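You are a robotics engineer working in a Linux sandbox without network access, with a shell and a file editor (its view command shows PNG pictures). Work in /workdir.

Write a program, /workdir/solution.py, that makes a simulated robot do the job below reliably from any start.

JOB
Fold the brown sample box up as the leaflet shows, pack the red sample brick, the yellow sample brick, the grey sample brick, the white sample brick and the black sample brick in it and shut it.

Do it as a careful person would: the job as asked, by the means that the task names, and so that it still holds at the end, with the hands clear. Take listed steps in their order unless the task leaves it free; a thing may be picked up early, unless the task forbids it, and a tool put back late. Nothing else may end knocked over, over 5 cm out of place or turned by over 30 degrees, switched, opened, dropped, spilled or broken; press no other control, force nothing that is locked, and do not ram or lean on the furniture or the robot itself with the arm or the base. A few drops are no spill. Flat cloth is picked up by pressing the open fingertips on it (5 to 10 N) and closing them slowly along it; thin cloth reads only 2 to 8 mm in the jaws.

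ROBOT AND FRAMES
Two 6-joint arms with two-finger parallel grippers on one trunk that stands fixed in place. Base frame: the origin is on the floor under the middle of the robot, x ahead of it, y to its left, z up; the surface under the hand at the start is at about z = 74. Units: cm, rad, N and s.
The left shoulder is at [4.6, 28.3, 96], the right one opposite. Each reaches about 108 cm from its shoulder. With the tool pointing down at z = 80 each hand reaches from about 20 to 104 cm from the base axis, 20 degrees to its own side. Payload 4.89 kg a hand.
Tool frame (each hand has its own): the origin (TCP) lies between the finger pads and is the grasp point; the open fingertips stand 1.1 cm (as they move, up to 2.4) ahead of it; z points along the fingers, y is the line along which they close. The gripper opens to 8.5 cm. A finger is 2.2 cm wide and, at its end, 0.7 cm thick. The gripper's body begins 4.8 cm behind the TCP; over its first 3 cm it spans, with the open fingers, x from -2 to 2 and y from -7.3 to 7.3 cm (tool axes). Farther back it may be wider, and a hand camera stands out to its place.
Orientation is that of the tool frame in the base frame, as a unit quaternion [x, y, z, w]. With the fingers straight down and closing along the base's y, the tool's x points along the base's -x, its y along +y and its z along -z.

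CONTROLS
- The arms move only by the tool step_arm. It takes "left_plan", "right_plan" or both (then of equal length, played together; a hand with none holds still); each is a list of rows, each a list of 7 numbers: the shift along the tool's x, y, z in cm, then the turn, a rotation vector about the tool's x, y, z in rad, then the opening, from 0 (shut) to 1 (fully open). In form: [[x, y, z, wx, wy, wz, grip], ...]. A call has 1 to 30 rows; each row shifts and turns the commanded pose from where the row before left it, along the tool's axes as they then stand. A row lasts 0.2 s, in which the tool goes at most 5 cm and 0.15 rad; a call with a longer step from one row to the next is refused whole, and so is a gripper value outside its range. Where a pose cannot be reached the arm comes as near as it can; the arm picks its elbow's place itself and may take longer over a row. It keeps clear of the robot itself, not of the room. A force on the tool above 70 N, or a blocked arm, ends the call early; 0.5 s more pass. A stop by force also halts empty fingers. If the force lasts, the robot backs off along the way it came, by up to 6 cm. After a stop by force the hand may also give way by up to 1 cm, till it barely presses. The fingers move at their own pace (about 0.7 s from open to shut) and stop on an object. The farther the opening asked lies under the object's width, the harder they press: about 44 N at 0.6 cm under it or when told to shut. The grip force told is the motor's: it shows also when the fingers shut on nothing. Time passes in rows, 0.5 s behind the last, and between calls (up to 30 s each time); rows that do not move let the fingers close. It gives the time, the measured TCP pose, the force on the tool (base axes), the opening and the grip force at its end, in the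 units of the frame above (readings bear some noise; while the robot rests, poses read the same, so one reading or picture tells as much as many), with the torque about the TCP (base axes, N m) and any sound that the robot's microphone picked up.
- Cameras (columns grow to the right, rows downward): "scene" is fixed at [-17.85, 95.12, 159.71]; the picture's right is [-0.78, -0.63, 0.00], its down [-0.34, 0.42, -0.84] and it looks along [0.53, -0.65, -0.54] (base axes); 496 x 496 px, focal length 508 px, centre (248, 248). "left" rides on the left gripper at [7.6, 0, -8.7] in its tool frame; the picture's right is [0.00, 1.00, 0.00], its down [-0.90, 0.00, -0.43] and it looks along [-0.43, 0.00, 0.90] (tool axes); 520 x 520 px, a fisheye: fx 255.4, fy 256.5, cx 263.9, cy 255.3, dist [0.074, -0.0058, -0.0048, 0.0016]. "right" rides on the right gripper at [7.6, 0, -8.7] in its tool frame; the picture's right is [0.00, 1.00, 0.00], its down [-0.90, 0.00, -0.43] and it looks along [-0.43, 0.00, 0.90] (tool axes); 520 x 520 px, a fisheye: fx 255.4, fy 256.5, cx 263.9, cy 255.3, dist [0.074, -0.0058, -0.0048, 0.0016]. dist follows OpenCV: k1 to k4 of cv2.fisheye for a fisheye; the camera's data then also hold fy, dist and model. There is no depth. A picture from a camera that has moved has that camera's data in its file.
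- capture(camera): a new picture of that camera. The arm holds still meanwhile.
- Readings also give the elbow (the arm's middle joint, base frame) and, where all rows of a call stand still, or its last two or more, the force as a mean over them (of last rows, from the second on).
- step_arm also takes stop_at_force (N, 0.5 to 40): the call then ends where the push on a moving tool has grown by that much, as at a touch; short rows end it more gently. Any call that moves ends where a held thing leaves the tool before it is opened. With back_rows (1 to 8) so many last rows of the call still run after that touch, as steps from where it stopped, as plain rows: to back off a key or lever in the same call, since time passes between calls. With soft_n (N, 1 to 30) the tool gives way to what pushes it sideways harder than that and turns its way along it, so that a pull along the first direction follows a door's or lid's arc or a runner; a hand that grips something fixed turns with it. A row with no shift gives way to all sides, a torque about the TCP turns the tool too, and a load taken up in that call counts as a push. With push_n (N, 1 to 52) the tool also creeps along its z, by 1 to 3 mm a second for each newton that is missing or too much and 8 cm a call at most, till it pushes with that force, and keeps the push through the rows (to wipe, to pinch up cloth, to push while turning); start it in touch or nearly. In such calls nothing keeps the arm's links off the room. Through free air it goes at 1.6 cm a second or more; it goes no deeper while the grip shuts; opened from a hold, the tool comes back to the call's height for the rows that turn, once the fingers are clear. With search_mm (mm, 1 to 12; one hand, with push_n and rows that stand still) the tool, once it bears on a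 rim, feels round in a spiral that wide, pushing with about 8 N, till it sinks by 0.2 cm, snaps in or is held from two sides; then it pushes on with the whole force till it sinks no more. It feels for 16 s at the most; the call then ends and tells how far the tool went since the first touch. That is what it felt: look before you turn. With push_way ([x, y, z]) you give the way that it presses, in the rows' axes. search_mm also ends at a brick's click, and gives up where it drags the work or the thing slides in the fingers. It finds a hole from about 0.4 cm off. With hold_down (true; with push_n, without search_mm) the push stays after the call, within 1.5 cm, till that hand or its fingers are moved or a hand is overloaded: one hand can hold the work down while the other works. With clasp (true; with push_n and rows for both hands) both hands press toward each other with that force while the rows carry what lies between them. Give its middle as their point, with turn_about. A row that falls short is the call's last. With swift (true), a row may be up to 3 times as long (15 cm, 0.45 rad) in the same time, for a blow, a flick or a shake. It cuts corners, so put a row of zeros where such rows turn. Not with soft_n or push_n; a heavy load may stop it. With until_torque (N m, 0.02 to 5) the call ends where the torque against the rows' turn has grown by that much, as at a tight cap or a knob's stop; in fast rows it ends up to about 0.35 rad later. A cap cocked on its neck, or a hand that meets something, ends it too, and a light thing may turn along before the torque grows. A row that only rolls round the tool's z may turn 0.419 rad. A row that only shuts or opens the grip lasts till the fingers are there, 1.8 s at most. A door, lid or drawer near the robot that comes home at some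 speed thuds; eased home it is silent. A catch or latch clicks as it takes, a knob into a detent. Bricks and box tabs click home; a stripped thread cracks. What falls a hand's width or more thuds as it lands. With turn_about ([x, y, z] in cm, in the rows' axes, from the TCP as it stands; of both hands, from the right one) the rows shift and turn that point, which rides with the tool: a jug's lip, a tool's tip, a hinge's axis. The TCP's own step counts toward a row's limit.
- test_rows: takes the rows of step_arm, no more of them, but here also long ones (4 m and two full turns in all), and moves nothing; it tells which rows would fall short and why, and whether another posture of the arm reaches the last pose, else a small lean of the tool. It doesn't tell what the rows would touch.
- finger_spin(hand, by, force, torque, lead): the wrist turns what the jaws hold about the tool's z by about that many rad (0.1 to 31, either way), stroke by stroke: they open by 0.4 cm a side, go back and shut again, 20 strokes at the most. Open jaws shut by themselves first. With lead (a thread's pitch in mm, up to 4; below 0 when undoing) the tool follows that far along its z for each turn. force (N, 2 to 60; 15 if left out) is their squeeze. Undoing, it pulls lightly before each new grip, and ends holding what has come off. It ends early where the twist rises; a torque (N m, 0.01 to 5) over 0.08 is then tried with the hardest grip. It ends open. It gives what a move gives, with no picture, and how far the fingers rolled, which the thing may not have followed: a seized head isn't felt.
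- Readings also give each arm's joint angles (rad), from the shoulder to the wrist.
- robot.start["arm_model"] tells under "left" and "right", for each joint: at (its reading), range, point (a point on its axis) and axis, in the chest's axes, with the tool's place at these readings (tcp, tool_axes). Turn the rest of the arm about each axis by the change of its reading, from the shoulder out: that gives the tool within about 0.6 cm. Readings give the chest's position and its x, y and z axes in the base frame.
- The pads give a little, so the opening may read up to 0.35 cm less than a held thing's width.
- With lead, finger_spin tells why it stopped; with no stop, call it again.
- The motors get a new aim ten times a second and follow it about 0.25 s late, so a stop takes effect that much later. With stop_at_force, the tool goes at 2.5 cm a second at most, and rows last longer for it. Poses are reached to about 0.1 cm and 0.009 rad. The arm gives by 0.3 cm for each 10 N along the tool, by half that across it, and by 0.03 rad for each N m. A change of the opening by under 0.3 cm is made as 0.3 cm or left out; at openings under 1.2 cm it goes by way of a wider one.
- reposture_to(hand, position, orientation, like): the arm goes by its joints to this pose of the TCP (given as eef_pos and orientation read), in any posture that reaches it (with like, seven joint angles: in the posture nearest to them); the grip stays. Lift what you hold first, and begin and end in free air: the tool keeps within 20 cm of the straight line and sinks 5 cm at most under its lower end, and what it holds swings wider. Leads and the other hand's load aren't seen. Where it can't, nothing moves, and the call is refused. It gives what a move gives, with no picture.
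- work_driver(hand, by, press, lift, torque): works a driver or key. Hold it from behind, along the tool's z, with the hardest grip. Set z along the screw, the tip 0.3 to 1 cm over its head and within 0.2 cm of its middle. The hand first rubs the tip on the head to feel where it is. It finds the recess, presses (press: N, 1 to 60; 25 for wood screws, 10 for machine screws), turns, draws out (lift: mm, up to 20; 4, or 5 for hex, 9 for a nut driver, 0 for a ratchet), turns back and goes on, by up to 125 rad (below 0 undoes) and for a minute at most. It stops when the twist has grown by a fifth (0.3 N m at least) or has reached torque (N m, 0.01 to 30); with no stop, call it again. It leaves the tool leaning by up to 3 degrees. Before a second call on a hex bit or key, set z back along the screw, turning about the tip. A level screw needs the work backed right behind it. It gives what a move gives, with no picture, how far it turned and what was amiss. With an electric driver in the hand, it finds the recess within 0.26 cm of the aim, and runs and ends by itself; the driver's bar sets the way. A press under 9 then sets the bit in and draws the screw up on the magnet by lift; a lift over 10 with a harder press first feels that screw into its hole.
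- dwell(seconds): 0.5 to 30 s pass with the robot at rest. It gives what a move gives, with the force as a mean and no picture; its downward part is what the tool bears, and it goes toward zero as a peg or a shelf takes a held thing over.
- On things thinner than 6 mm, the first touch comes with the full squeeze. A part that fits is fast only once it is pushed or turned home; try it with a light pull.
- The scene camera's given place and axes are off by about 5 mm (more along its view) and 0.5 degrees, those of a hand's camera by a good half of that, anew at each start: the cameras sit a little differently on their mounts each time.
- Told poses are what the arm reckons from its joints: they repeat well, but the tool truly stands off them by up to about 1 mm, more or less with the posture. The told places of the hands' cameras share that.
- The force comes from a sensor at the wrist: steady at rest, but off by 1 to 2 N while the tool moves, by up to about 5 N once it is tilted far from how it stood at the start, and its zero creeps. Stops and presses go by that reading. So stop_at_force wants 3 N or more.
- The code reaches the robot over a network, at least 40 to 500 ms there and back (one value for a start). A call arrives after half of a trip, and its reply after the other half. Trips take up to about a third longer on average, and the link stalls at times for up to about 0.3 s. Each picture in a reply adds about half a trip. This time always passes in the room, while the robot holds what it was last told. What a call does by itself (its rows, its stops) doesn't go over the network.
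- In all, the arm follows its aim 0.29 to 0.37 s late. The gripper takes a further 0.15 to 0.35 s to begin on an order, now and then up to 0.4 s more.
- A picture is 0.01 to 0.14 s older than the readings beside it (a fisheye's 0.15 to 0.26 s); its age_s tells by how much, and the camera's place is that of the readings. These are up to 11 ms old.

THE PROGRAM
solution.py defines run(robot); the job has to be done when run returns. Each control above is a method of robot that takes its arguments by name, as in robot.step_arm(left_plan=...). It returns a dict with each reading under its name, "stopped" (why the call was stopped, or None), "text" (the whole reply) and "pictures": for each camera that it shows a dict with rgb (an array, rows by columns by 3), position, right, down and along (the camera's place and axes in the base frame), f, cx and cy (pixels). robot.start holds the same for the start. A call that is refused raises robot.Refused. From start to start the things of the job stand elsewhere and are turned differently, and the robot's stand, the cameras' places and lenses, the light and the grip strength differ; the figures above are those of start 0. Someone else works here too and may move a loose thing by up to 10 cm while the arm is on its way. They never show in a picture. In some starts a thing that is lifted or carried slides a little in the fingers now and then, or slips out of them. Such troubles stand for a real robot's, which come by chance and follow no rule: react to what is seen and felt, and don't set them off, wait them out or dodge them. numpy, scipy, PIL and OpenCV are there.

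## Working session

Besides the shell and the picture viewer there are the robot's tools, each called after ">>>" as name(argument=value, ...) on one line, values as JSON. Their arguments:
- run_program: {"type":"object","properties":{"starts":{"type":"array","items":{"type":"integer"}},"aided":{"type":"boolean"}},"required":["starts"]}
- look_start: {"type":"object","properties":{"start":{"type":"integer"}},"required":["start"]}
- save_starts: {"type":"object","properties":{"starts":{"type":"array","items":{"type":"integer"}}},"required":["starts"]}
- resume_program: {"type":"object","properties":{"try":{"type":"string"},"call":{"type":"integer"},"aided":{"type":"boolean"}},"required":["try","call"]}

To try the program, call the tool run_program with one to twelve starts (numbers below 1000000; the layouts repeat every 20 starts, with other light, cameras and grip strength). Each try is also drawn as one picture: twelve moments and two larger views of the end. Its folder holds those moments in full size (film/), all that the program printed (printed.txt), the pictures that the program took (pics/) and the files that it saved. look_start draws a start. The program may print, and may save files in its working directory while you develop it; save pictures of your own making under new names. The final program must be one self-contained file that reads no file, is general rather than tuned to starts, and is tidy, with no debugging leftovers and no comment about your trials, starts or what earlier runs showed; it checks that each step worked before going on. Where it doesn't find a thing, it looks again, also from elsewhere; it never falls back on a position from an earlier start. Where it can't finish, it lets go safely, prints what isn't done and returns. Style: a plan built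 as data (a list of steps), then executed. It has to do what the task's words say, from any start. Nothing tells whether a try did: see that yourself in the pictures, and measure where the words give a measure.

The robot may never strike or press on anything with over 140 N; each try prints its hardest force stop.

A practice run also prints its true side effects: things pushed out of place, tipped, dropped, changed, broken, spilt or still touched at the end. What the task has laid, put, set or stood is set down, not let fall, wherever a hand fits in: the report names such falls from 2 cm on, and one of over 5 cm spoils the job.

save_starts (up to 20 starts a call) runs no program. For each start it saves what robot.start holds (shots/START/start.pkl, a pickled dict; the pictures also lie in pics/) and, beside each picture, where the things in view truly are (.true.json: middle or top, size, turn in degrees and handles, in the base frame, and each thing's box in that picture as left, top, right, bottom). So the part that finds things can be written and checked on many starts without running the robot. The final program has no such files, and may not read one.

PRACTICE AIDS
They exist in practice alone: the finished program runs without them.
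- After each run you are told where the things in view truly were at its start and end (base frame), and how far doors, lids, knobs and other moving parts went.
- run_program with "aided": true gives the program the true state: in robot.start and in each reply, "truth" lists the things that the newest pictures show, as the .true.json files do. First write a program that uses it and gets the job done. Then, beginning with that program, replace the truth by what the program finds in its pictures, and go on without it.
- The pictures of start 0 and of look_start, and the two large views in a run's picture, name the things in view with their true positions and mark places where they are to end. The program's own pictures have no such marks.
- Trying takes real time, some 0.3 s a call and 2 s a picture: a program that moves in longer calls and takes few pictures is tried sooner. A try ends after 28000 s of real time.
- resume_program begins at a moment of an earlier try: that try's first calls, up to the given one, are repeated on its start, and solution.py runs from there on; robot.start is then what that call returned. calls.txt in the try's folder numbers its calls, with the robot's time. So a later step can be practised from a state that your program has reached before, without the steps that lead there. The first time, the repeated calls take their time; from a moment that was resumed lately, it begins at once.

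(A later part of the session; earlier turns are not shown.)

```bash
cd /workdir && cat src/b_vision.py
```

```text
# ------------------------------------------------------------------------------------ seeing

# Hues are log(red / green) and log(blue / green), less those of the table in the same picture.
GREEN, BROWN, PLAIN, YELLOW, RED, UNSEEN = range(6)
NO_COLOUR = (9, 9, 9)
HUES = np.array([(0, 0), (0.35, -0.12), (0.53, -0.38), (0.2, 0.13), (0.39, -0.56), (0.88, -0.14)])
HUE_KINDS = np.array([GREEN, BROWN, BROWN, PLAIN, YELLOW, RED])
BRICK_KINDS = dict(zip(BRICKS, (RED, YELLOW, PLAIN, PLAIN, PLAIN)))


class Grid:
    """Square cells on the table; rows run along the base's x, columns along its y."""

    def __init__(self, middle, half, cell):
        self.low, self.cell = np.asarray(middle[:2], float) - half, cell
        self.shape = tuple(int(2 * h / cell) + 1 for h in np.broadcast_to(half, 2))

    def points(self):
        return self.low + self.cell * np.dstack(np.indices(self.shape))

    def read(self, image, points):
        cells = np.rint((points[..., :2] - self.low) / self.cell).astype(int)
        cells = np.clip(cells, 0, np.array(self.shape) - 1)
        return image[cells[..., 0], cells[..., 1]]

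    def draw(self, solids):
        """The cells that the solids cover."""
        image = np.zeros(self.shape, np.uint8)
        for corners in solids:
            cells = np.rint((corners[:, :2] - self.low)[:, ::-1] / self.cell * 16).astype(np.int32)
            cv2.fillConvexPoly(image, cv2.convexHull(cells), 1, shift=4)
        return image

    def disc(self, radius):
        return cv2.getStructuringElement(cv2.MORPH_ELLIPSE, (2 * round(radius / self.cell) + 1,) * 2)

    def distance_to(self, mask):
        return cv2.distanceTransform((mask == 0).astype(np.uint8), cv2.DIST_L2, 5) * self.cell


class Camera:
    """What is learnt about a hand's camera: how it sits on its mount and how the table looks to it."""

    def __init__(self):
        self.mount = np.zeros(6)
        self.table = None


class View:
    """A hand camera's picture with the robot blotted out, read as if all that it shows lay on the table."""

    def __init__(self, picture, camera, robot_spheres):
        self.picture, self.camera = picture, camera
        logs = np.log(cv2.GaussianBlur(picture['rgb'].astype(np.float32), (0, 0), 0.8) + 4)
        colours = np.dstack([logs[..., 0] - logs[..., 1], logs[..., 2] - logs[..., 1], logs.mean(2)])
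        if camera.table is None:
            rows, columns = colours.shape[:2]
            clear = colours[rows // 16:rows // 2, columns // 5:-columns // 5].reshape(-1, 3)
            table = np.median(clear[clear[:, 0] <= np.percentile(clear[:, 0], 20)], axis=0)
            camera.table = np.median(clear[np.linalg.norm(clear[:, :2] - table[:2], axis=1) < 0.1], axis=0)
        self.colours = colours - camera.table
        eye, axes = self.pose()
        rays = (robot_spheres[:, :3] - eye) @ axes
        sizes = (robot_spheres[:, 3] + 0.4) / np.linalg.norm(rays, axis=1)
        for column, row, angle, size in zip(*self.pixels(rays), sizes):
            if size < 0.5 and angle < 1.5:
                cv2.circle(self.colours, (int(column), int(row)), int(1.25 * picture['f'] * size), NO_COLOUR, -1)

    def pose(self):
        axes = np.column_stack([self.picture[name] for name in ('right', 'down', 'along')])
        return (self.picture['position'] + axes @ self.camera.mount[:3],
                axes @ Rotation.from_rotvec(self.camera.mount[3:], degrees=True).as_matrix())

    def cast(self, points):
        """Where on the table these points seem to lie."""
        eye = self.pose()[0]
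        return eye[:2] + (points[:, :2] - eye[:2]) * (eye[2] - TABLE) / np.maximum(eye[2] - points[:, 2:], 1)

    def rays(self, spots):
        eye, axes = self.pose()
        return (np.insert(spots, 2, TABLE, axis=-1) - eye) @ axes

    def spots(self, rays):
        eye, axes = self.pose()
        return self.cast(eye + rays @ axes.T)

    def pixels(self, rays):
        """The columns and rows of rays in the camera's axes, and their angles in radians off its axis."""
        lens, across = self.picture, np.hypot(rays[..., 0], rays[..., 1]) + 1e-9
        angle = np.arctan2(across, rays[..., 2])
        scale = angle * np.polyval([*lens['dist'][::-1], 1], angle ** 2) / across
        return lens['cx'] + lens['f'] * scale * rays[..., 0], lens['cy'] + lens['fy'] * scale * rays[..., 1], angle

    def read(self, spots):
        """The colours and their kinds at a two-dimensional array of spots on the table."""
        column, row, angle = np.float32(self.pixels(self.rays(spots)))
        colours = cv2.remap(self.colours, column, row, cv2.INTER_LINEAR, borderValue=NO_COLOUR)
        misfit = np.linalg.norm(colours[..., None, :2] - HUES, axis=-1)
        kinds = HUE_KINDS[misfit.argmin(-1)]
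        overexposed = (colours + self.camera.table) @ np.float32([2 / 3, -1 / 3, 1]) > np.log(250)
        kinds[overexposed & (kinds == BROWN) & (colours[..., 1] < -0.21)] = YELLOW
        kinds[(kinds == GREEN) & (misfit[..., GREEN] > 0.13)] = UNSEEN
        kinds[np.isin(kinds, (GREEN, BROWN)) & (colours[..., 2] < -1.5)] = UNSEEN
        kinds[(misfit.min(-1) > 0.35) | (angle > 1.02)] = UNSEEN
        return colours, kinds

    def card_map(self, grid):
        """1 where there is card, -1 where there is bare table, else 0."""
        kinds = self.read(grid.points())[1]
        return (kinds == BROWN).astype(np.float32) - (kinds == GREEN)

    def outline(self, solids, reach):
        """Finds the card's edges against the table within reach of the solids' outline."""
        shadows = [self.cast(corners) for corners in solids]
        corners, first, weights, normals = np.vstack(shadows), 0, [], []
        for shadow in shadows:
            hull = first + cv2.convexHull(shadow.astype(np.float32), returnPoints=False).ravel()
            for a, b in zip(hull, np.roll(hull, -1)):
                along = corners[b] - corners[a]
                length = np.linalg.norm(along)
                for part in np.arange(0.4, length - 0.3, 0.5):
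                    weights.append((a, b, part / length))
                    normals.append(vec(along[1], -along[0]) / length)
            first += len(shadow)
        weights, normals = np.array(weights), np.array(normals)
        spots = between(corners, weights)
        grid = Grid(corners.mean(0), np.ptp(corners, axis=0) + 2, 0.1)
        covered = grid.draw(shadows)
        outer = (grid.read(covered, spots + 0.25 * normals) | grid.read(covered, spots + 0.7 * normals)) == 0
        weights, normals, spots = weights[outer], normals[outer], spots[outer]

        offsets = np.arange(-reach - 0.4, reach + 0.41, 0.04)
        colours, kinds = self.read(spots[:, None] + offsets[:, None] * normals[:, None])
        brown = colours[..., 0] - colours[..., 1]
        fall = cv2.filter2D(brown, -1, np.float32([[1] * 6 + [0] + [-1] * 6]) / 6)[:, 10:-10]
        fall[(kinds[:, :-20] != BROWN) | (kinds[:, 20:] != GREEN)] = 0
        found = fall.max(1) > 0.12
        sharp = np.maximum(fall - 0.8 * fall.max(1, keepdims=True), 0)[found]
        edges = spots[found] + normals[found] * (sharp @ offsets[10:-10] / sharp.sum(1))[:, None]
        return weights[found], normals[found], self.rays(edges)


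def between(corners, weights):
    a, b, part = weights[:, 0].astype(int), weights[:, 1].astype(int), weights[:, 2:]
    return corners[a] * (1 - part) + corners[b] * part


def search_box(views, folds, guess, radius, yaws):
    """The place within a radius of the guess where the box's outline suits the views best."""
    grid, best = Grid(guess.origin, radius + 40, 0.5), (-np.inf, guess)
    patch = Grid(guess.origin, 40, 0.5)
    seen = np.clip(sum(view.card_map(grid) for view in views), -1, 1)
    for yaw in yaws:
        shape = patch.draw([views[0].cast(s) for s in box_solids(Place(guess.x, guess.y, yaw), folds)])
        template = 2 * shape.astype(np.float32) - cv2.dilate(shape, patch.disc(2.5))
        scores = cv2.matchTemplate(seen, template, cv2.TM_CCORR)
        row, column = np.unravel_index(scores.argmax(), scores.shape)
        if scores.max() > best[0]:
            best = scores.max(), Place(guess.x - radius + 0.5 * row, guess.y - radius + 0.5 * column, yaw)
    return best[1]


def search_fold(view, place, folds, name, angles):
    """The one of these angles of a crease that suits the view best."""
    grid = Grid(place.origin, 50, 0.2)
    seen = view.card_map(grid)
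    scores = [(seen * grid.draw([view.cast(s) for s in box_solids(place, {**folds, name: angle})])).sum()
              - 2 * abs(angle - folds.get(name, 0)) for angle in angles]
    return float(angles[int(np.argmax(scores))])


def fit_box(views, place, folds, doubts, cameras=()):
    """Fits the box's place, the creases in doubt (name -> degrees) and the cameras' mounts to the views.

    Gives the place, the folds, and how many cm of the outline agree with them.
    """
    names = list(doubts)
    start = np.concatenate([[place.x, place.y, place.yaw], [folds.get(n, 0) for n in names]]
                           + [camera.mount for camera in cameras])
    expected = np.concatenate([start[:3 + len(names)], np.zeros(6 * len(cameras))])
    spread = np.array([3, 3, 10] + [doubts[n] for n in names] + [0.3] * 6 * len(cameras))

    def unpack(values):
        for camera, mount in zip(cameras, values[3 + len(names):].reshape(-1, 6)):
            camera.mount = mount
        return Place(*values[:3]), {**folds, **dict(zip(names, map(float, values[3:])))}

    def gaps(values):
        corners = np.vstack(box_solids(*unpack(values)))
        return np.concatenate([((view.spots(rays) - between(view.cast(corners), weights)) * normals).sum(1)
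                               for view, (weights, normals, rays) in zip(views, edges)])

    values = start
    for reach in (1.6, 0.9, 0.5, 0.3):
        edges = [view.outline(box_solids(*unpack(values)), reach) for view in views]
        values = least_squares(lambda x: np.concatenate([gaps(x), 0.1 * (x - expected) / spread]), values,
                               loss='soft_l1', f_scale=reach / 4, x_scale=spread, max_nfev=12).x
    agreeing = 0.5 * np.sum(np.abs(gaps(values)) < 0.2)
    return (*unpack(values), agreeing)


def misfit(view, solids, ground):
    """The area in square cm in which the view shows table within the solids' outline, or card beside it."""
    grid = Grid(solids[0].mean(0), 50, 0.2)
    seen, shape = view.card_map(grid), grid.draw([view.cast(corners) for corners in solids])
    within = cv2.erode(shape, grid.disc(0.4))
    beside = cv2.dilate(shape, grid.disc(5)) - cv2.dilate(shape, grid.disc(0.4))
    wrong = (within & (seen < 0)) | (beside & (seen > 0) & (ground.inside(grid.points()) > 2))
    return cv2.morphologyEx(wrong, cv2.MORPH_OPEN, grid.disc(0.4)).sum() * grid.cell ** 2


def find_bricks(view, scene):
    """The loose bricks under the camera, on the table or in the tray: (how well it is seen, name, brick) for each."""
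    eye = view.pose()[0]
    grid, found = Grid(eye, 1.1 * (eye[2] - TABLE), 0.15), []
    colours, kinds = view.read(grid.points())
    ground, box = np.isin(kinds, (GREEN, BROWN)), grid.draw([view.cast(corners) for corners in scene.solids()]) > 0
    for kind in (RED, YELLOW, PLAIN):
        names = [name for name in BRICKS if BRICK_KINDS[name] == kind]
        loose = [name for name in names if name not in scene.packed]
        packed = grid.draw([view.cast(scene.packed_corners(name)) for name in names if name not in loose])
        mask = ((kinds == kind) > cv2.dilate(packed, grid.disc(0.3))).astype(np.uint8)
        mask = cv2.morphologyEx(cv2.morphologyEx(mask, cv2.MORPH_CLOSE, grid.disc(0.2)), cv2.MORPH_OPEN, grid.disc(0.3))
        for contour in cv2.findContours(mask, cv2.RETR_LIST, cv2.CHAIN_APPROX_SIMPLE)[0]:
            if not loose or not 9 < cv2.contourArea(contour) * grid.cell ** 2 < 70:
                continue
            hull = grid.low + grid.cell * cv2.convexHull(contour)[:, 0, ::-1]
            blob = grid.draw([hull])
            ring = cv2.dilate(blob, grid.disc(1.2)) > cv2.dilate(blob, grid.disc(0.5))
            if (ground | box)[ring].mean() < 0.75 or mask[blob > 0].mean() < 0.7:
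                continue
            fit, brick = fit_brick(view, hull)
            if kind == PLAIN and not scene.in_tray(brick):
                lightness = (np.percentile(colours[blob > 0, 2], 65)
                             - np.median((colours[..., 2] - 0.23 * (kinds == BROWN))[ring & ground]))
                name = 'white' if lightness > 0.33 else 'grey' if lightness > -0.3 else 'black'
            else:
                name = loose[0]
            if name in loose and fit > (0.6 if scene.in_tray(brick) else 0.72):
                found.append((fit - np.linalg.norm(eye - brick.place.origin) / 200, name, brick))
    return found


def fit_brick(view, hull):
    """The brick whose outline overlaps the hull most, and that overlap."""
    def area_and_middle(polygon):
        m = cv2.moments(polygon)
        return m['m00'], vec(m['m10'], m['m01']) / m['m00']

    hull = hull.astype(np.float32)
    area, middle = area_and_middle(hull)

    def attempt(yaw, section):
        centre = middle
        for _ in range(3):
            brick = Brick(Place(*centre, yaw), *section)
            shadow = cv2.convexHull(view.cast(brick.corners()).astype(np.float32))
            size, seen = area_and_middle(shadow)
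            centre = centre + 0.92 * (middle - seen)
        shared = cv2.intersectConvexConvex(hull, shadow)[0]
        return shared / (area + size - shared) - 0.03 * (section != BRICK_SECTIONS[0]), brick

    (_, _), (a, b), slant = cv2.minAreaRect(hull)
    yaw = slant if a > b else slant + 90
    return max((attempt(yaw + change, section) for section in BRICK_SECTIONS for change in range(-15, 16)),
               key=lambda result: result[0])


class Ground:
    """Where the table is, and where the leaflet may stand: wherever no bare table was seen."""

    TALL, STEEP = 27.5, 2.8

    def __init__(self, views, solids):
        self.grid = grid = Grid((60, 0), vec(60, 90), 0.5)
        if views:
            bare = np.any([view.read(grid.points())[1] == GREEN for view in views], axis=0).astype(np.uint8)
            _, labels, stats, _ = cv2.connectedComponentsWithStats(cv2.morphologyEx(bare, cv2.MORPH_OPEN, grid.disc(1.5)))
            bare = (labels > 0) & (stats[labels, cv2.CC_STAT_AREA] > 800)
            table = grid.draw([grid.points()[bare]])
            ahead = cv2.erode(np.maximum.accumulate(table, axis=0), grid.disc(4))
            hidden = (ahead > (bare | grid.draw(solids))).astype(np.uint8)
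            blocked = hidden & cv2.dilate(cv2.morphologyEx(hidden, cv2.MORPH_OPEN, grid.disc(5)), grid.disc(2.5))
        else:
            table = np.zeros(grid.shape, np.uint8)
            blocked = grid.points()[..., 0] > 25
        heights = blocked * np.minimum(self.TALL, 1 + self.STEEP * grid.cell * np.cumsum(blocked, axis=0))
        spots, heights = grid.points()[::3, ::3], heights[::3, ::3]
        self.obstacles = cKDTree(np.vstack([[(0, 0, 0)]] + [np.insert(spots[heights > z], 2, TABLE + z, axis=1)
                                                             for z in np.arange(0, self.TALL, 1.5)]))
        self.to_edge = grid.distance_to(1 - table)

    def inside(self, points):
        """How far the points lie within the table's edge."""
        return self.grid.read(self.to_edge, points)

    def clearance(self, points):
        """How far the points are from all that may stand on the table, up to 20."""
        return np.minimum(self.obstacles.query(points, distance_upper_bound=20)[0] - 1, 20)
```

```bash
cd /workdir && cat src/c_motion.py
```

```text
# ------------------------------------------------------------------------------------ moving

OPEN = 8.5
LENS = vec(7.6, 0, -8.7)
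Pose = namedtuple('Pose', 'p R width')


def tip_depth(width):
    """How far the fingertips stand ahead of the TCP; the fingers swing on an arc."""
    return 2.43 - 5.715 * (1 - np.sqrt(1 - ((width / 2 - 0.6) / 5.715) ** 2))


def pose(tip, R, width, finger=0):
    """The pose that puts a fingertip's inner edge (finger -1 or 1, along the tool's y) or their middle at tip."""
    return Pose(tip - R @ vec(0, finger * width / 2, tip_depth(width)), R, width)


def tip_of(at):
    return at.p + at.R[:, 2] * tip_depth(min(at.width, OPEN))


def shifted(at, shift):
    return at._replace(p=at.p + shift)


def opened(at, width):
    return at._replace(width=width)


def rotation_between(a, b):
    return Rotation.from_matrix(a.R.T @ b.R).as_rotvec()


class Arm:
    """One arm's kinematics, elbow up, and its bulk as spheres."""

    JOINTS = [0, 1, 3, 4, 5, 6]

    def __init__(self, model, start):
        chest, origin = np.array(start['chest axes'], float).T, vec(*start['chest position'])
        self.rest, self.limits = np.array(model['at'])[self.JOINTS], np.array(model['range'])[self.JOINTS]
        self.points = np.array(model['point'])[self.JOINTS] @ chest.T + origin
        self.axes = np.array([unit(a) for a in np.array(model['axis'])[self.JOINTS]]) @ chest.T
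        self.p = chest @ model['tcp'] + origin
        self.R = Rotation.from_matrix(chest @ np.array(model['tool_axes']).T).as_matrix()
        self.hand_length = (self.p - self.points[4]) @ self.R[:, 2]
        wrist, normal = self.wrist(self), self.axes[1]
        self.offset, self.drop = (wrist - self.points[0]) @ normal, (wrist - self.points[3]) @ self.axes[4]
        self.sense = np.sign(cross(normal, self.R[:, 2]) @ self.axes[4])
        self.links = np.diff(self.points[1:4], axis=0)
        self.lengths = [np.linalg.norm(cross(link, normal)) for link in self.links]

    def wrist(self, at):
        return at.p - self.hand_length * at.R[:, 2]

    def forward(self, joints):
        """The TCP's position, the tool's axes and a point on each joint's axis."""
        R, shift, points = np.eye(3), np.zeros(3), []
        for point, axis, change in zip(self.points, self.axes, np.degrees(joints - self.rest)):
            points.append(R @ point + shift)
            R = R @ turn(axis, change)
            shift = points[-1] - R @ point
        return R @ self.p + shift, R @ self.R, points

    def inverse(self, at):
        """The joint angles for a pose, or None."""
        z, reach = at.R[:, 2], self.wrist(at) - self.points[0]
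        level = reach * vec(1, 1, 0)
        if level @ level < (abs(self.offset) + 3) ** 2:
            return None
        normal = unit(self.offset * level + np.sqrt(level @ level - self.offset ** 2) * cross(Z, level))
        pitch = self.sense * unit(cross(normal, z))
        span = reach - self.drop * pitch
        span -= normal * (span @ normal)
        upper, lower = self.lengths
        bend = (upper ** 2 + span @ span - lower ** 2) / (2 * upper * np.linalg.norm(span))
        if abs(bend) >= 1:
            return None
        elbow = upper * turn(normal, -np.degrees(np.arccos(bend))) @ unit(span)
        R, joints = np.eye(3), []
        for axis, old, new in zip(self.axes, (self.axes[1], *self.links, self.axes[4], self.R[:, 2], self.R[:, 0]),
                                  (normal, elbow, span - elbow, pitch, z, at.R[:, 0])):
            k, old = R @ axis, R @ old
            joints.append(np.arctan2(k @ cross(old, new), old @ new - (k @ old) * (k @ new)))
            R = R @ turn(axis, np.degrees(joints[-1]))
        middle = self.limits.mean(1)
        return middle + np.radians(wrap(np.degrees(self.rest + joints - middle)))

    def slack(self, joints):
        """How many radians the joints are from their ends, or the wrist from lying straight."""
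        return min(*(joints - self.limits[:, 0]), *(self.limits[:, 1] - joints), joints[4] - 0.15)

    def spheres(self, at, joints):
        """Rows of (x, y, z, radius) that fill the arm."""
        _, shoulder, elbow, first, second, _ = points = self.forward(joints)[2]
        wrist, outer = self.wrist(at), elbow + 0.95 * (shoulder - points[0])
        return chain((shoulder, outer, 5.5, 11), (outer, elbow, 6, 4), (elbow, first, 4.2, 13),
                     (first - 0.2 * (second - first), second, 4.2, 5), (second - 0.2 * (wrist - second), wrist, 4.2, 5))


def chain(*rods):
    return np.vstack([np.column_stack([np.linspace(a, b, count), np.full(count, radius)])
                      for a, b, radius, count in rods])


HAND_SPHERES = chain(((0, 0, -26), (0, 0, -11), 4.2, 6), ((0, -3, -7), (0, 3, -7), 2.4, 3),
                     ((8, 0, -9), (-4.5, 0, -11), 2.6, 6))


def hand_spheres(at):
    half, depth = at.width / 2, tip_depth(min(at.width, OPEN))
    fingers = [(x, side * y, z, radius) for side in (-1, 1) for x, y, z, radius in (
        (-0.55, half + 0.35, depth - 0.55, 0.55), (0.55, half + 0.35, depth - 0.55, 0.55),
        (-0.3, half + 0.7, depth - 1.15, 0.65), (0.3, half + 0.7, depth - 1.15, 0.65), (0, half + 0.4, depth - 2, 1.0),
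        (0, half + 1.2, depth - 4.2, 1.3), (0, half / 4 + 4.2, -5.5, 2))]
    spheres = np.vstack([HAND_SPHERES, fingers])
    spheres[:, :3] = at.p + spheres[:, :3] @ at.R.T
    return spheres


def gap(spheres, points):
    """How near the spheres come to any of the points."""
    return np.min(cKDTree(points).query(spheres[:, :3])[0] - spheres[:, 3]) if len(points) else np.inf


class Scene:
    """What is known of the things on the table. Packed bricks are placed in the box's frame."""

    def __init__(self):
        self.box, self.folds, self.bricks, self.packed, self.ground = None, {}, {}, {}, Ground([], [])

    def solids(self):
        return box_solids(self.box, self.folds) if self.box else []

    def packed_corners(self, name):
        return self.box.to_base(ROOM.from_base(self.packed[name].corners()) + CARD * Z)

    def in_tray(self, brick):
        return 'back wall' in self.folds and np.all(np.abs(self.box.from_base(brick.place.origin)[:2]) < (9.7, 7.5))

    def side_of(self, brick):
        return 1 if self.box.from_base(brick.place.origin)[0] > 0 else -1

    def room_at(self, place, overhang=0.0):
        """The cm that the box would have to spare there, from the table's edge and from all that is tall."""
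        solids = box_solids(place, self.folds)
        floor = solids[0] + (place.origin - solids[0]) * overhang
        return min(self.ground.inside(floor).min() - 0.5, self.ground.clearance(surface(solids)).min() - 1.5)

    def raised_points(self, without=None, density=1):
        """Points on all of the box and the bricks that stands up from the table."""
        loose = [brick.corners() for name, brick in self.bricks.items() if name != without]
        points = surface(self.solids() + loose + [self.packed_corners(name) for name in self.packed], density)
        return points[points[:, 2] > TABLE + 0.6]


class Hands:
    """Moves the hands through poses that are given in the box's frame, unless another place is named."""

    def __init__(self, robot, scene):
        self.robot, self.scene, self.reading = robot, scene, robot.start
        self.arms = {hand: Arm(robot.start['arm_model'][hand], robot.start) for hand in HANDS}
        self.aims = {hand: self.measured(hand) for hand in HANDS}
        self.clicks, self.load = 0, None

    def call(self, control, **arguments):
        """Calls one of the robot's controls, keeps its readings and counts the clicks that were heard."""
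        reply = control(**arguments)
        self.reading = {**self.reading, **reply}
        self.clicks += ' '.join(re.findall('heard.*', reply['text'])).count('click')
        return reply

    def measured(self, hand):
        return Pose(vec(*self.reading[hand + '_eef_pos']),
                    Rotation.from_quat(self.reading[hand + '_orientation']).as_matrix(), self.opening(hand))

    def opening(self, hand):
        return self.reading[hand + '_opening']

    def force(self, hand):
        return vec(*self.reading[hand + '_contact_force'])

    def holds(self, hand, size):
        return abs(self.opening(hand) - size) < min(0.7, 0.6 * size)

    @contextlib.contextmanager
    def carrying(self, hand, name):
        """Meanwhile a move ends as soon as the thing that is held leaves the jaws."""
        self.load = hand, name, max(self.opening(hand) / 2, self.opening(hand) - 0.7)
        try:
            yield
        finally:
            self.load = None

    def spheres(self):
        """Rows of (x, y, z, radius) that fill both hands and arms."""
        poses = {hand: self.measured(hand) for hand in HANDS}
        return np.vstack([hand_spheres(at) for at in poses.values()] + [
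            self.arms[hand].spheres(at, vec(*self.reading[hand + '_joint angles'])[Arm.JOINTS])
            for hand, at in poses.items()])

    def settle(self, hand):
        """Goes on from where the hand truly is."""
        self.aims[hand] = opened(self.measured(hand), self.aims[hand].width)

    def to_base(self, at, place=None):
        place = place or self.scene.box
        return Pose(place.to_base(at.p), place.axes @ at.R, at.width)

    def to_box(self, at):
        return Pose(self.scene.box.from_base(at.p), self.scene.box.axes.T @ at.R, at.width)

    def aim(self, hand):
        return self.to_box(self.aims[hand])

    def felt_tip(self, hand):
        return tip_of(self.to_box(self.measured(hand)))

    def move(self, hand, poses, step=4.5, place=None, **options):
        return self.play({hand: [self.to_base(at, place) for at in poses]}, step, **options)

    def move_both(self, paths, step):
        self.play({hand: [self.to_base(at) for at in poses] for hand, poses in paths.items()}, step)

    def shift(self, hand, shifts, step=4.5, **options):
        """Moves by each of the shifts from where the hand is aimed now."""
        return self.move(hand, [shifted(self.aim(hand), shift) for shift in shifts], step, **options)

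    def grip(self, hand, width, rows=4):
        self.play({hand: [opened(self.aims[hand], width)] * rows}, 1)

    def push(self, hand, force, poses, **options):
        """Goes through the poses while the hand creeps along the force to keep it up."""
        way, newtons = self.scene.box.axes @ unit(force), float(np.linalg.norm(force))
        self.move(hand, poses, push_n=newtons, push_way=(self.aims[hand].R.T @ way).tolist(), **options)
        aim = self.aims[hand]
        give = 0.015 * newtons * (1 + abs(way @ aim.R[:, 2]))
        self.aims[hand] = shifted(aim, way * ((self.measured(hand).p - aim.p) @ way + give))

    def press(self, hand, force, rows, **options):
        self.push(hand, force, [self.aim(hand)] * rows, **options)

    def wait(self, seconds):
        self.call(self.robot.dwell, seconds=seconds)

    def divide(self, paths, step):
        """Cuts the hands' paths into rows, in step with each other: a list of {hand: pose}."""
        rows, last = [], {hand: self.aims[hand] for hand in paths}
        for poses in zip(*paths.values()):
            goal = dict(zip(paths, poses))
            turns = {hand: rotation_between(last[hand], goal[hand]) for hand in paths}
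            count = max(int(max(np.linalg.norm(goal[hand].p - last[hand].p) / step,
                                np.linalg.norm(turns[hand]) / 0.145) + 0.999) for hand in paths) or 1
            for part in np.arange(1, count + 1) / count:
                rows.append({hand: Pose(at.p + part * (goal[hand].p - at.p),
                                        at.R @ Rotation.from_rotvec(part * turns[hand]).as_matrix(), goal[hand].width)
                             for hand, at in last.items()})
            last = goal
        return rows

    def play(self, paths, step, **options):
        """Plays paths of poses in the base frame. Tells whether a touch that was asked for ended them."""
        rows = self.divide(paths, step)
        while rows:
            batch, rows = rows[:30], rows[30:]
            plans = {}
            for hand in paths:
                poses = [self.aims[hand]] + [row[hand] for row in batch]
                plans[hand + '_plan'] = [[*map(float, a.R.T @ (b.p - a.p)), *map(float, rotation_between(a, b)),
                                          float(min(b.width / OPEN, 1))] for a, b in zip(poses, poses[1:])]
            text = self.call(self.robot.step_arm, **plans, **options)['text']
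            self.aims.update(batch[-1])
            if self.load and self.opening(self.load[0]) < self.load[2]:
                self.settle(self.load[0])
                raise Trouble(f'the {self.load[1]} slipped out')
            if not self.reading['stopped'] and 'out of reach' not in text:
                continue
            for hand in paths:
                self.settle(hand)
            if 'as much as was asked' in text:
                return True
            if 'left the tool' not in text:
                raise Trouble('an arm was held up: ' + ' '.join(re.findall('.*(?:stopped|out of reach).*', text)))
            rows = batch[int(re.search(r'stopped in row (\d+)', text).group(1)):] + rows
            rows = self.divide({hand: [row[hand] for row in rows or batch[-1:]] for hand in paths}, 4.5)
        return False

    def rise(self, hand, height):
        """Lifts the fingertips straight up to a height over the table."""
        aim = self.aims[hand]
        if tip_of(aim)[2] < TABLE + height - 0.1:
            self.play({hand: [shifted(aim, Z * (TABLE + height - tip_of(aim)[2]))]}, 4.5)

    def reach(self, hand, goal, place=None, heights=(10, 17, 24, 32), room=0.8):
        """Goes up, across and down to a pose, as low over the things on the table as is safe."""
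        goal, points = self.to_base(goal, place), self.scene.raised_points()
        for height, straight in itertools.product(heights, (True, False)):
            trial = self.rehearse(Hands.rise, hand, height)
            path = trial and trial.route(hand, goal, height, straight)
            trial = path and trial.rehearse(Rehearsal.play, {hand: path}, 4.5)
            if trial and trial.gap_to(points) > room:
                self.rise(hand, height)
                self.settle(hand)
                self.play({hand: path}, 4.5)
                self.settle(hand)
                self.play({hand: [goal]}, 4.5)
                return
        raise Trouble(f'the {hand} hand has no free way')

    def route(self, hand, goal, height, straight):
        """Poses to above the goal: the joints turn evenly, and with straight the tips keep to a line."""
        arm, start = self.arms[hand], self.aims[hand]
        goal = shifted(goal, Z * max(0, TABLE + height - tip_of(goal)[2]))
        first, last = arm.inverse(start), arm.inverse(goal)
        if first is None or last is None:
            return None
        path = []
        for part in np.linspace(0, 1, int(np.abs(last - first).max() / 0.125) + 2)[1:-1]:
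            p, R, _ = arm.forward(first + part * (last - first))
            line = start.p + part * (goal.p - start.p)
            path.append(Pose(line if straight else vec(p[0], p[1], max(p[2], line[2])), R, goal.width))
        return path + [goal]

    def rehearse(self, skill, *arguments):
        """Goes through a skill in thought. Gives the rehearsal, or None if the arms can't do it."""
        rehearsal = Rehearsal(self)
        try:
            skill(rehearsal, *arguments)
        except Trouble:
            return None
        return rehearsal

    def choose(self, skill, options, enough=0.0, avoid=()):
        """The first options that leave the arms enough room for a skill, or else those that leave the most."""
        best, most = None, -1
        for arguments in options:
            rehearsal = self.rehearse(skill, *arguments)
            if rehearsal and rehearsal.room > most and rehearsal.gap_to(avoid) > 0.25:
                best, most = arguments, rehearsal.room
                if most >= enough:
                    break
        if best is None:
            raise Trouble(f'the arms have no room to {skill.__name__.replace("_", " ")}')
        return best

    def perform(self, skill, options, enough=0.0, avoid=()):
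        skill(self, *self.choose(skill, options, enough, avoid))


class Rehearsal(Hands):
    """Hands that move only in thought, and keep the space that they sweep and the least room that is left."""

    def __init__(self, hands):
        self.arms, self.aims, self.scene = hands.arms, dict(hands.aims), copy.copy(hands.scene)
        self.scene.folds, self.scene.bricks = dict(self.scene.folds), dict(self.scene.bricks)
        self.swept, self.room, self.bulks = [], np.inf, {}

    def measured(self, hand):
        return self.aims[hand]

    def opening(self, hand):
        return self.aims[hand].width

    def force(self, hand):
        return np.zeros(3)

    def holds(self, hand, size):
        return True

    def push(self, hand, force, poses, **options):
        self.move(hand, poses[-1:])

    def wait(self, seconds):
        pass

    def bulk(self, hand):
        at, arm = self.aims[hand], self.arms[hand]
        if self.bulks.get(hand, [None])[0] is not at:
            joints = arm.inverse(at)
            if joints is None:
                raise Trouble('out of reach')
            own = hand_spheres(at)
            self.bulks[hand] = at, own, np.vstack([own, arm.spheres(at, joints)]), arm.slack(joints)
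        return self.bulks[hand][1:]

    def play(self, paths, step, **options):
        for row in self.divide(paths, 4.5):
            self.aims.update(row)
            for hand in row:
                own, whole, slack = self.bulk(hand)
                other = self.bulk(OTHER[hand])[1]
                self.swept.append(own)
                self.room = min(self.room, 20 * (slack - 0.06),
                                np.min(cdist(whole[:, :3], other[:, :3]) - whole[:, 3:] - other[:, 3]) - 0.5,
                                np.min(self.scene.ground.clearance(whole[:, :3]) - whole[:, 3]) - 1,
                                4 * (np.min((whole[:, 2] - whole[:, 3])[whole[:, 3] > 2]) - TABLE - 0.5))
                if self.room < 0:
                    raise Trouble('no room')
        return False

    def gap_to(self, points):
        """How near the hands came to any of the points."""
        return gap(np.vstack(self.swept), points) if self.swept else np.inf
```

```bash
cd /workdir && cat src/d_skills.py
```

```text
# ------------------------------------------------------------------------------------ skills
# Each skill takes the hands, real or rehearsing, and works in the box's frame. A flip of 1 or -1
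# chooses between the two ways round in which the jaws can stand.

MID = CARD / 2
FRONT_WALL_V = -7.07
WALL_HEIGHT = 5.0
ROLL_U = 1.5


def park(hands, hand):
    """Takes a hand out of the way, high up on its own side."""
    side = 1 if hand == 'left' else -1
    goal = pose(vec(44, 40 * side, 34), frame(-Z, V), hands.aims[hand].width)
    if np.linalg.norm(ROOM.to_base(goal.p) - hands.aims[hand].p) > 2:
        hands.reach(hand, goal, ROOM, heights=(24, 34, 12))


def hover(hands, hand, eye, roll, lean=np.eye(3)):
    """Puts a hand's camera at a point over the table, looking down or leaning from there by a rotation."""
    R = lean @ turn(Z, roll) @ frame(-Z, V)
    hands.reach(hand, Pose(eye - R @ LENS, R, hands.aims[hand].width), ROOM)
    hands.grip(hand, hands.aims[hand].width, 2)


def press_floor(hands, hand, spot, away, flip=1):
    """Holds the blank down with shut fingers that lean away from the working hand."""
    R = turn(cross(Z, away), 20) @ frame(-Z, flip * cross(-Z, away))
    hands.reach(hand, pose(spot + Z * 3, R, 0))
    hands.move(hand, [pose(spot + Z * 0.7, R, 0)])
    hands.press(hand, -22 * Z, 6, hold_down=True)


def leaning_out(hands, side):
    """How far the top of a side wall stands out beyond its foot."""
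    return max(0, 4.6 * cos(hands.scene.folds.get(SIDE[side] + ' side', 90)))


def pinch(hands, hand, point, across, thickness, width=3.2):
    """Takes hold of a standing wall from above."""
    at = pose(point, frame(-Z, across), width)
    hands.reach(hand, shifted(at, Z * (WALL_HEIGHT + 1 - point[2])))
    if hands.move(hand, [shifted(at, Z * (WALL_HEIGHT - 1.2 - point[2]))], stop_at_force=8):
        raise Trouble('the fingers landed on the wall')
    hands.move(hand, [at] + [opened(at, 0)] * 4)
    if not hands.holds(hand, thickness):
        raise Trouble('the fingers missed the wall')


def pinch_side(hands, hand, side, flip=-1):
    pinch(hands, hand, vec(9.65 * side, 2, 0.8), flip * U, 0.3, min(7, 2.4 + 2 * leaning_out(hands, side)))


def pinch_front(hands, hand):
    pinch(hands, hand, vec(0, FRONT_WALL_V, 1.2), -V, 0.95)


def let_go(hands, hand):
    """Opens a pinch and lifts the fingers off the wall."""
    hands.settle(hand)
    hands.grip(hand, 3.2, 3)
    hands.rise(hand, 10)


def way(start, goal, spin, middle=None):
    """Places from start to goal, turning by spin; the way bends through a middle point if there is one."""
    ends = [(start.x, start.y), middle or ((start.x + goal.x) / 2, (start.y + goal.y) / 2), (goal.x, goal.y)]
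    points = np.array([ends[0], ends[1], ends[1], ends[2]], float)
    spins = (0, 0, spin, spin) if middle else (0, spin / 2, spin / 2, spin)
    stops = np.column_stack([points, start.yaw + np.array(spins)])
    return [Place(*stop) for a, b in zip(stops, stops[1:])
            for stop in np.linspace(a, b, int(np.max(np.abs(b - a) / (2.5, 2.5, 7)) + 1.999))[1:]] or [goal]


def place_under(at, grasp):
    """Where a thing lies that is held, in its own frame, at the grasp, when the hand is at a pose."""
    axes = at.R @ grasp.R.T
    return Place(*(at.p - axes @ grasp.p)[:2], np.degrees(np.arctan2(axes[1, 0], axes[0, 0])))


def carry(hands, hand, places):
    """Takes the pinched box through these places, just clear of the table, and sets it down at the last."""
    held, scene = opened(hands.to_box(hands.measured(hand)), 0), hands.scene
    if min(scene.room_at(place, overhang=0.8) for place in places) < min(0, scene.room_at(scene.box, overhang=0.8)):
        raise Trouble('the box has no free way')
    lifted = shifted(held, 1.3 * Z)
    try:
        with hands.carrying(hand, 'box'):
            hands.move(hand, [lifted], step=1)
            hands.settle(hand)
            hands.play({hand: [hands.to_base(lifted, place) for place in places]}, 2.6)
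    finally:
        scene.box = place_under(hands.aims[hand], held)
    hands.move(hand, [held], step=1)


def fold_side(hands, hand, side, v, flip):
    """Pries a side wall off the table by its edge, gets a finger under it and bends it over."""
    name, out, length = SIDE[side] + ' side', side * U, 4.6

    def on_wall(radius, angle, behind=0.0):
        return (vec(9.65 * side, v, MID) + out * (radius * cos(angle) + behind * sin(angle))
                + Z * (radius * sin(angle) - behind * cos(angle)))

    def finger_at(point, lean, width):
        return pose(point, turn(cross(Z, out), lean) @ frame(-Z, flip * out), width, flip)

    def finger():
        aim = hands.aim(hand)
        return tip_of(aim) + aim.R[:, 1] * flip * aim.width / 2

    def find_edge():
        """Feels for the table beside the wall, and slides in until the wall's edge stops the finger."""
        for dig in (0.07, 0.15, 0.25):
            hands.move(hand, [finger_at(edge + 0.7 * out + z * Z, 3, OPEN) for z in (1.5, 0.2)])
            hands.press(hand, -7 * Z, 8)
            table = (hands.felt_tip(hand) + hands.aim(hand).R[:, 1] * flip * OPEN / 2)[2]
            if hands.scene.folds.get(name, 0) >= 6:
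                return table
            hands.move(hand, [finger_at(edge + 0.05 * out + (table - dig) * Z, 3, OPEN)], step=0.3)
            hands.press(hand, -15 * out, 5)
            if (hands.felt_tip(hand) - edge) @ out + OPEN / 2 > -0.6:
                return table
            hands.shift(hand, [1.5 * Z])
        raise Trouble(f'the finger slides over the {name}')

    edge = on_wall(length, 0) * vec(1, 1, 0)
    hands.reach(hand, finger_at(edge + 0.7 * out + 3 * Z, 3, OPEN))
    edge[2] = find_edge()
    if hands.scene.folds.get(name, 0) < 6:
        start = finger() - on_wall(length, 0)
        hands.push(hand, -15 * out, [finger_at(start + on_wall(length, a), 3, OPEN) for a in range(4, 33, 4)])
        hands.settle(hand)
        hands.shift(hand, [1.5 * out])

    edge[2] += 0.15
    hands.move(hand, [finger_at(edge + shift, 12, 5) for shift in (0.8 * out + 1.5 * Z, 0.8 * out, 0)], step=1)
    if hands.scene.folds.get(name, 0) < 30:
        hands.press(hand, -6 * out, 4)
        start = finger() - on_wall(length, 8)
        hands.push(hand, -6 * out,
                   [finger_at(start + on_wall(length, 8 + a), 12 + 0.6 * a, 5) for a in range(4, 37, 4)])
        hands.settle(hand)

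    angles = np.linspace(60, 155, 10)
    hands.move(hand, [finger_at(on_wall(3, a, MID), 33.6, 5) for a in angles], step=0.8)
    hands.wait(6)
    hands.move(hand, [finger_at(on_wall(3, a, MID), 33.6, 5) for a in angles[::-1] + 2], step=0.8)
    hands.scene.folds[name] = 84
    hands.rise(hand, 12)


def fold_ear(hands, hand, side, end, flip=-1):
    """Sweeps an ear (end -1 at the front, 1 at the back) in with one finger and pinches it to the side wall."""
    R, inner = frame(-Z, flip * U), -flip * side

    def behind_ear(angle, lift=0.35):
        """The finger's pad when a corner of the finger bears on the ear and draws its end up off the floor."""
        radius = np.interp(angle, (0, 35, 90, 90.1, 110, 140), (3, 4.4, 4.3, 3, 3, 3.6))
        depth = radius * sin(angle) - MID * cos(angle) - 1.3 * (angle <= 90)
        along = radius * cos(angle) + MID * sin(angle) + 1.1
        return vec(side * (9.65 - depth), end * (7.2 + along), np.interp(angle, (50, 100, 135), (0.8, 0.8 + lift, 1)))

    hands.reach(hand, pose(behind_ear(-10) + side * (0.6 + leaning_out(hands, side)) * U, R, 6, inner))
    unloaded = hands.force(hand)
    for lift in (0.35, 0.8, 1.2):
        hands.move(hand, [pose(behind_ear(a, lift), R, 6, inner) for a in range(0, 121, 10)], step=0.8)
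        if np.linalg.norm(hands.force(hand) - unloaded) < 4.5:
            break
        hands.move(hand, [pose(behind_ear(a), R, 6, inner) for a in range(110, -1, -10)], step=0.8)
    else:
        raise Trouble('the ear sticks')
    for angle, gap in ((135, 0.7), (150, 0.2), (160, 0)):
        point = behind_ear(angle)
        hands.move(hand, [pose(point, R, 9.65 - abs(point[0]) + MID + gap, inner)] * 2, step=0.8)
    hands.wait(5)
    hands.settle(hand)
    apart = pose(vec(10 * side, *point[1:]), R, 4, -inner)
    hands.move(hand, [apart] * 3 + [shifted(apart, 7 * Z)], step=1.2)
    hands.scene.folds[f'{SIDE[side]} {"back" if end > 0 else "front"} ear'] = 93


def roll_front(hands, hand, holder):
    """Stands the front wall up and rolls the inner wall over the ears; the holder pinches the left side wall."""
    def finger_at(u, v, z, lean, width):
        return pose(vec(u, v, z), turn(U, lean) @ frame(-Z, -V), width, -1)

    def rolling(angle, u, lean, width=None):
        """The far finger behind the inner wall when that has turned through this angle."""
        def along(a):
            return vec(-cos(a), sin(a))

        normal = vec(sin(angle), cos(angle))
        point = vec(-7.4, MID) + 8.4 * along(angle) if angle <= 90 else (
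            vec(-7.4, 4.875) + 0.65 * along(45 + angle / 2) + 3 * along(angle))
        point -= normal * (MID + max(0, 0.7 * normal @ vec(cos(lean), sin(lean))))
        return finger_at(u, *point, lean, (point[0] + 7.55) / cos(lean) if width is None else width)

    held = hands.aim(holder)
    hands.reach(hand, finger_at(-6, -21, 10, 42, 0))
    hands.move(holder, [pose(tip_of(held) + 3.2 * Z, turn(U, -4) @ held.R, 0)], step=1)
    hands.move(hand, [finger_at(-6, v, 0.9, 42, 0) for v in (-19.5, -16.4)])
    hands.move(holder, [held], step=1)
    for group in ([(a, -6, 42, 0) for a in (15, 22, 30)],
                  [(38, -6, 40, 1.5), (46, -5.5, 40, 3), (54, -4.5, 40, 4.6), (62, -3.5, 40, 4.6)],
                  [(a, min(ROLL_U, a / 8 - 11.25), 38, 4.6) for a in (70, 78, 86, 90, *range(100, 191, 10))],
                  [(205, ROLL_U, 33)] * 3, [(220, ROLL_U, 27)] * 3):
        hands.move(hand, [rolling(*stage) for stage in group], step=0.8)
    for lean, z in ((18, 2.6), (8, 1.6), (0, 0.55)):
        hands.move(hand, [finger_at(ROLL_U, -7.55 + 3.5 * cos(lean), z, lean, 3.5)] * 2, step=0.8)
    for width in (2.6, 1.9, 1.3, 0.6):
        hands.move(hand, [finger_at(ROLL_U, -7.55 + max(width, 0.9), 0.55, 0, width)] * 3, step=0.8)
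    hands.wait(2)
    hands.move(hand, [astride_front(0.6, 1.5)] * 3)
    hands.scene.folds.update({'front wall': 89, 'wall top': 84, 'inner wall': 95})


def astride_front(z, width):
    return pose(vec(ROLL_U, FRONT_WALL_V, z), frame(-Z, -V), width)


def draw_tabs_down(hands, hand, width=0.6):
    """Squeezes the doubled front wall, which brings the tabs over their slots, and slides down it."""
    hands.move(hand, [astride_front(1.6, 1.5)] + [astride_front(1.6, width)] * 4)
    hands.move(hand, [astride_front(z, width) for z in (1.2, 0.8, 0.5, 0.2, 0, 0, 0, 0.8)], step=0.5)
    hands.move(hand, [astride_front(0.9, 3.2)] * 3 + [astride_front(8, 3.2)])


def seat_front(hands, hand, newtons=22):
    """Presses on top of the front wall to push the tabs home."""
    hands.move(hand, [astride_front(8, 0)] * 3 + [astride_front(WALL_HEIGHT + 0.3, 0)])
    hands.press(hand, -newtons * Z, 8)
    hands.rise(hand, 8)


def lid_frame(back, lid=0.0):
    """The middle of the lid's crease, the way along the lid, and the way that its inner face looks."""
    return (vec(0, 7.4 + 4.75 * cos(back), MID + 4.75 * sin(back)),
            vec(0, cos(back + lid), sin(back + lid)), vec(0, -sin(back + lid), cos(back + lid)))


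def raise_back(hands, hand, holder, side):
    """Tips the tray, gets a finger under the lid's wing and stands the back wall up with the lid."""
    R = turn(V, 45 * side) @ frame(-Z, -U)

    def behind_lid(angle):
        crease, along, inward = lid_frame(angle)
        under = 1 + min(1, angle / 45)
        back = (1.25 + under) * cos(angle) + 1.2 * sin(angle)
        return pose(crease + 8.25 * along - back * inward + side * (13 - under) * U, R, 0)

    held = hands.aim(holder)
    hands.reach(hand, pose(vec(17 * side, 19, 10), R, 0))
    hands.move(holder, [pose(tip_of(held) + 1.9 * Z, turn(U, 9) @ held.R, 0)], step=1)
    hands.move(hand, [pose(vec(u * side, 20, 0.8), R, 0) for u in (16, 12)])
    hands.move(holder, [held], step=1)
    hands.move(hand, [behind_lid(a) for a in (*range(15, 86, 10), 92, 98)], step=1.5)
    hands.wait(3)
    hands.move(hand, [behind_lid(a) for a in (80, 65, 50, 35)] + [shifted(behind_lid(35), 6 * side * U)], step=2.5)
    hands.scene.folds['back wall'] = 38


def grasps(scene, name, jaws):
    """The best poses, in a brick's frame, in which the open fingers fit round it to close along the way jaws."""
    brick = scene.bricks[name]
    span = abs(jaws @ vec(BRICK_LENGTH, brick.width, 0))
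    others = brick.place.from_base(scene.raised_points(without=name, density=3))
    for height, aside, leeway in itertools.product((0.45, 1.3, 2.5), (0, 0.7, -0.7), (2.1, 1.3)):
        shut = [pose(aside * cross(Z, jaws) + height * Z, frame(-Z, sign * jaws), span) for sign in (1, -1)]
        if gap(np.vstack([hand_spheres(opened(at, span + more)) for at in shut for more in (0, leeway)]), others) > 0.25:
            return [opened(at, span + leeway) for at in shut]
    return []


def move_brick(hands, hand, name, grasp, place, side=0):
    """Takes a brick and sets it down at a place: on the table, or in the tray, coming in over the wall on that side."""
    scene, brick = hands.scene, hands.scene.bricks[name]
    span = abs(grasp.R[:, 1] @ vec(BRICK_LENGTH, brick.width, 0))
    park(hands, OTHER[hand])
    hands.reach(hand, shifted(grasp, (brick.height + 0.6) * Z), brick.place, room=0.1)
    if hands.move(hand, [grasp], place=brick.place, stop_at_force=8):
        raise Trouble(f'the fingers landed on something at the {name} brick')
    hands.grip(hand, span - 1.2)
    if not hands.holds(hand, span):
        raise Trouble(f'the fingers missed the {name} brick')

    tips = tip_of(opened(grasp, span))[2]
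    heights = tips + vec(6 if span < BRICK_LENGTH or scene.in_tray(brick) else 2.8, 6, 10, 17, 24)
    goal = shifted(hands.to_box(hands.to_base(opened(grasp, span - 1.2), place)), abs(side) * CARD * Z)
    del scene.bricks[name]
    try:
        with hands.carrying(hand, f'{name} brick'):
            if side:
                hands.reach(hand, shifted(goal, vec(15 * side - goal.p[0], 0, 5.8)), heights=heights)
                hands.move(hand, [shifted(goal, vec(0.7 * side, 0, z)) for z in (5.8, 2.6)], step=3)
                if hands.move(hand, [shifted(goal, vec(0.7 * side, 0, 0.4))], stop_at_force=5):
                    hands.shift(hand, [0.4 * Z])
                hands.shift(hand, [-0.7 * side * U])
            else:
                hands.reach(hand, shifted(goal, 2.6 * Z), heights=heights)
            hands.move(hand, [shifted(goal, (0.3 - tips) * Z)], stop_at_force=5)
    finally:
        scene.bricks[name] = brick._replace(place=place_under(hands.aims[hand], grasp))
    hands.grip(hand, span + 1, 3)
    hands.rise(hand, 8)


class Flange:
    """A wing (side -1 or 1) or the flap (side 0) of the raised lid, and a hand that comes at it aslant."""

    def __init__(self, folds, side, slant):
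        crease, along, self.inward = lid_frame(folds['back wall'], folds.get('lid', 0))
        if side:
            self.hinge, self.out, beside = crease + 9.22 * side * U + 8.6 * along, side * U, along
        else:
            self.hinge, self.out, beside = crease + 13.7 * along, along, U
        self.back = cos(slant) * beside + sin(slant) * self.out
        self.R, self.lead = frame(-self.back, self.inward), 1.1 * cos(slant)

    def clamped(self, angle, width, away=0.0):
        Q = turn(cross(self.out, self.inward), angle)
        return opened(pose(self.hinge + Q @ (2 * self.out + away * self.back), Q @ self.R, 0), width)

    def straddled(self, out, above, width):
        """One finger on either side of the lid, the upper one's corner this far out and above the crease."""
        return pose(self.hinge + (out + self.lead) * self.out + (above - width / 2) * self.inward, self.R, width)


def bend_flange(hands, hand, side, slant, peak):
    """Clamps a wing or the flap and turns it about its crease."""
    flange = Flange(hands.scene.folds, side, slant)
    hands.reach(hand, flange.clamped(0, 7.5, 4), heights=(22, 30), room=0)
    hands.move(hand, [flange.clamped(0, 7.5)] + [flange.clamped(0, 0)] * 4)
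    hands.move(hand, [flange.clamped(a, 0) for a in np.linspace(0, peak, 17)[1:]])
    hands.move(hand, [flange.clamped(a, 0) for a in np.linspace(peak, 75, 8)[1:]])
    hands.move(hand, [flange.clamped(75, 3)] * 3 + [flange.clamped(a, 3, 6) for a in (75, 50, 25)])
    hands.scene.folds[SIDE[side] + ' wing' if side else 'flap'] = 0.65 * (peak - 20)


def crimp_wing(hands, hand, side, slant, width):
    """Squeezes a bent wing down towards the lid, so that it springs back no farther than square."""
    flange = Flange(hands.scene.folds, side, slant)
    hands.reach(hand, shifted(flange.straddled(3.2, 2, 5), 2 * flange.back), heights=(0, 22, 30), room=0)
    hands.move(hand, [flange.straddled(out, above, 5) for out, above in (
        (3.2, 2), (1.7, 2.1), (0.7, 2.5), (0, 2.7), (-0.7, 2.8), (-1.4, 2.8))], step=1.5)
    hands.move(hand, [flange.straddled(*stage) for stage in [(-1.8, 2.9, 3.4)] * 2 + [(-2.3, 2.6, 3), (-2.8, 2.2, 2.6)]]
               + [flange.straddled(out, width - 0.2, width) for out in (-3.3, -3.8, -4.1, -4.1, -4.1)], step=1.5)
    hands.wait(6)
    clear = flange.straddled(3.5, 5, 6.2)
    hands.move(hand, [flange.straddled(-4.1, above, 6.2) for above in (4, 4, 5, 5)]
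               + [clear, shifted(clear, 3 * flange.back)], step=1.5)
    hands.scene.folds[SIDE[side] + ' wing'] = 90


def shut_lid(hands, hand, helper):
    """One hand brings the lid over and down; the helper keeps the box from sliding, then tucks the flap in.

    The lid's slope is its angle over the level: 90 upright, 0 shut.
    """
    span, back = 6.5, hands.scene.folds['back wall']

    def leaning(lean):
        return turn(U, lean) @ frame(-Z, -V)

    def behind_lid(wall, slope, radius, lean, gap=0.0):
        crease, along, inward = lid_frame(wall, 180 - slope - wall)
        jaws = vec(0, -cos(lean), sin(lean))
        point = crease + radius * along - (MID + gap + max(0, 0.7 * jaws @ inward)) * inward
        return pose(point - jaws * span / 2, leaning(-lean), span)

    def astride(slope):
        """One finger on the lid, the other behind the back wall."""
        crease, along, inward = lid_frame(86, 94 - slope)
        heel = vec(0, 7.85, 3.8)
        offset = crease - MID * inward - heel
        toe = offset + along * (np.sqrt((offset @ along) ** 2 - offset @ offset + span ** 2) - offset @ along)
        return pose(heel + toe / 2, leaning(-np.degrees(np.arctan2(toe[2], -toe[1]))), span)

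    def tucking(slope, bend):
        """Shut fingers on the flap, above the front wall, when the flap is bent this far."""
        crease, along, _ = lid_frame(86, 94 - slope)
        crease, hang = crease + 13.7 * along, slope + 90 - bend
        down, outward, jaws = vec(0, -sin(hang), -cos(hang)), vec(0, -cos(hang), sin(hang)), vec(0, cos(55), sin(55))
        radius = min(2.9, (crease[2] - 6.45) / cos(hang)) if hang < 57 else 2.9
        return pose(crease + radius * down + MID * outward + 0.7 * np.clip(4 * jaws @ outward, -1, 1) * jaws,
                    leaning(55), 0)

    def in_front(v, z):
        return pose(vec(0, v, z), leaning(55), 0)

    hands.reach(helper, in_front(-10, 3), heights=(12, 24))
    hands.move(helper, [in_front(-8, 3)])
    first = behind_lid(back - 5, 185 - back, 12, 50, 1)
    hands.reach(hand, shifted(first, 5 * V), heights=(22, 30), room=0)
    hands.move(hand, [first] + [behind_lid(wall, 180 - wall, 12 - 7 * part, 50 + 10 * part) for wall, part in zip(
        np.linspace(back, 90, 8), np.linspace(0, 1, 8))], step=1.5)
    hands.move(hand, [behind_lid(90, *stage) for stage in (
        (80, 5.2, 58), (70, 5.4, 55), (60, 5.6, 52), (50, 5.9, 48), (42, 6.1, 43))], step=1.5)
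    hands.move(hand, [astride(slope) for slope in (35, 29, 24)], step=1.5)
    hands.move(helper, [in_front(-11, 4), in_front(-11, tip_of(tucking(22, 45))[2] + 1)]
               + [tucking(22, bend) for bend in np.linspace(45, 108, 7)], step=1.5)
    for slopes in ((20, 18), (15, 12)):
        hands.move_both({hand: [astride(s) for s in slopes], helper: [tucking(s, 108) for s in slopes]}, 1.5)
    hands.move(helper, [in_front(-10, 6.5)], step=1.5)
    hands.move(hand, [astride(slope) for slope in (9, 6, 3, 1)], step=1.5)
    hands.wait(3)
    hands.move(hand, [shifted(astride(3), lift * Z + 0.3 * min(lift, 2) * V) for lift in (0.3, 0.7, 1.5, 3, 8)], step=1.5)
    hands.scene.folds.update({'back wall': 87, 'lid': 91, 'flap': 88})
```

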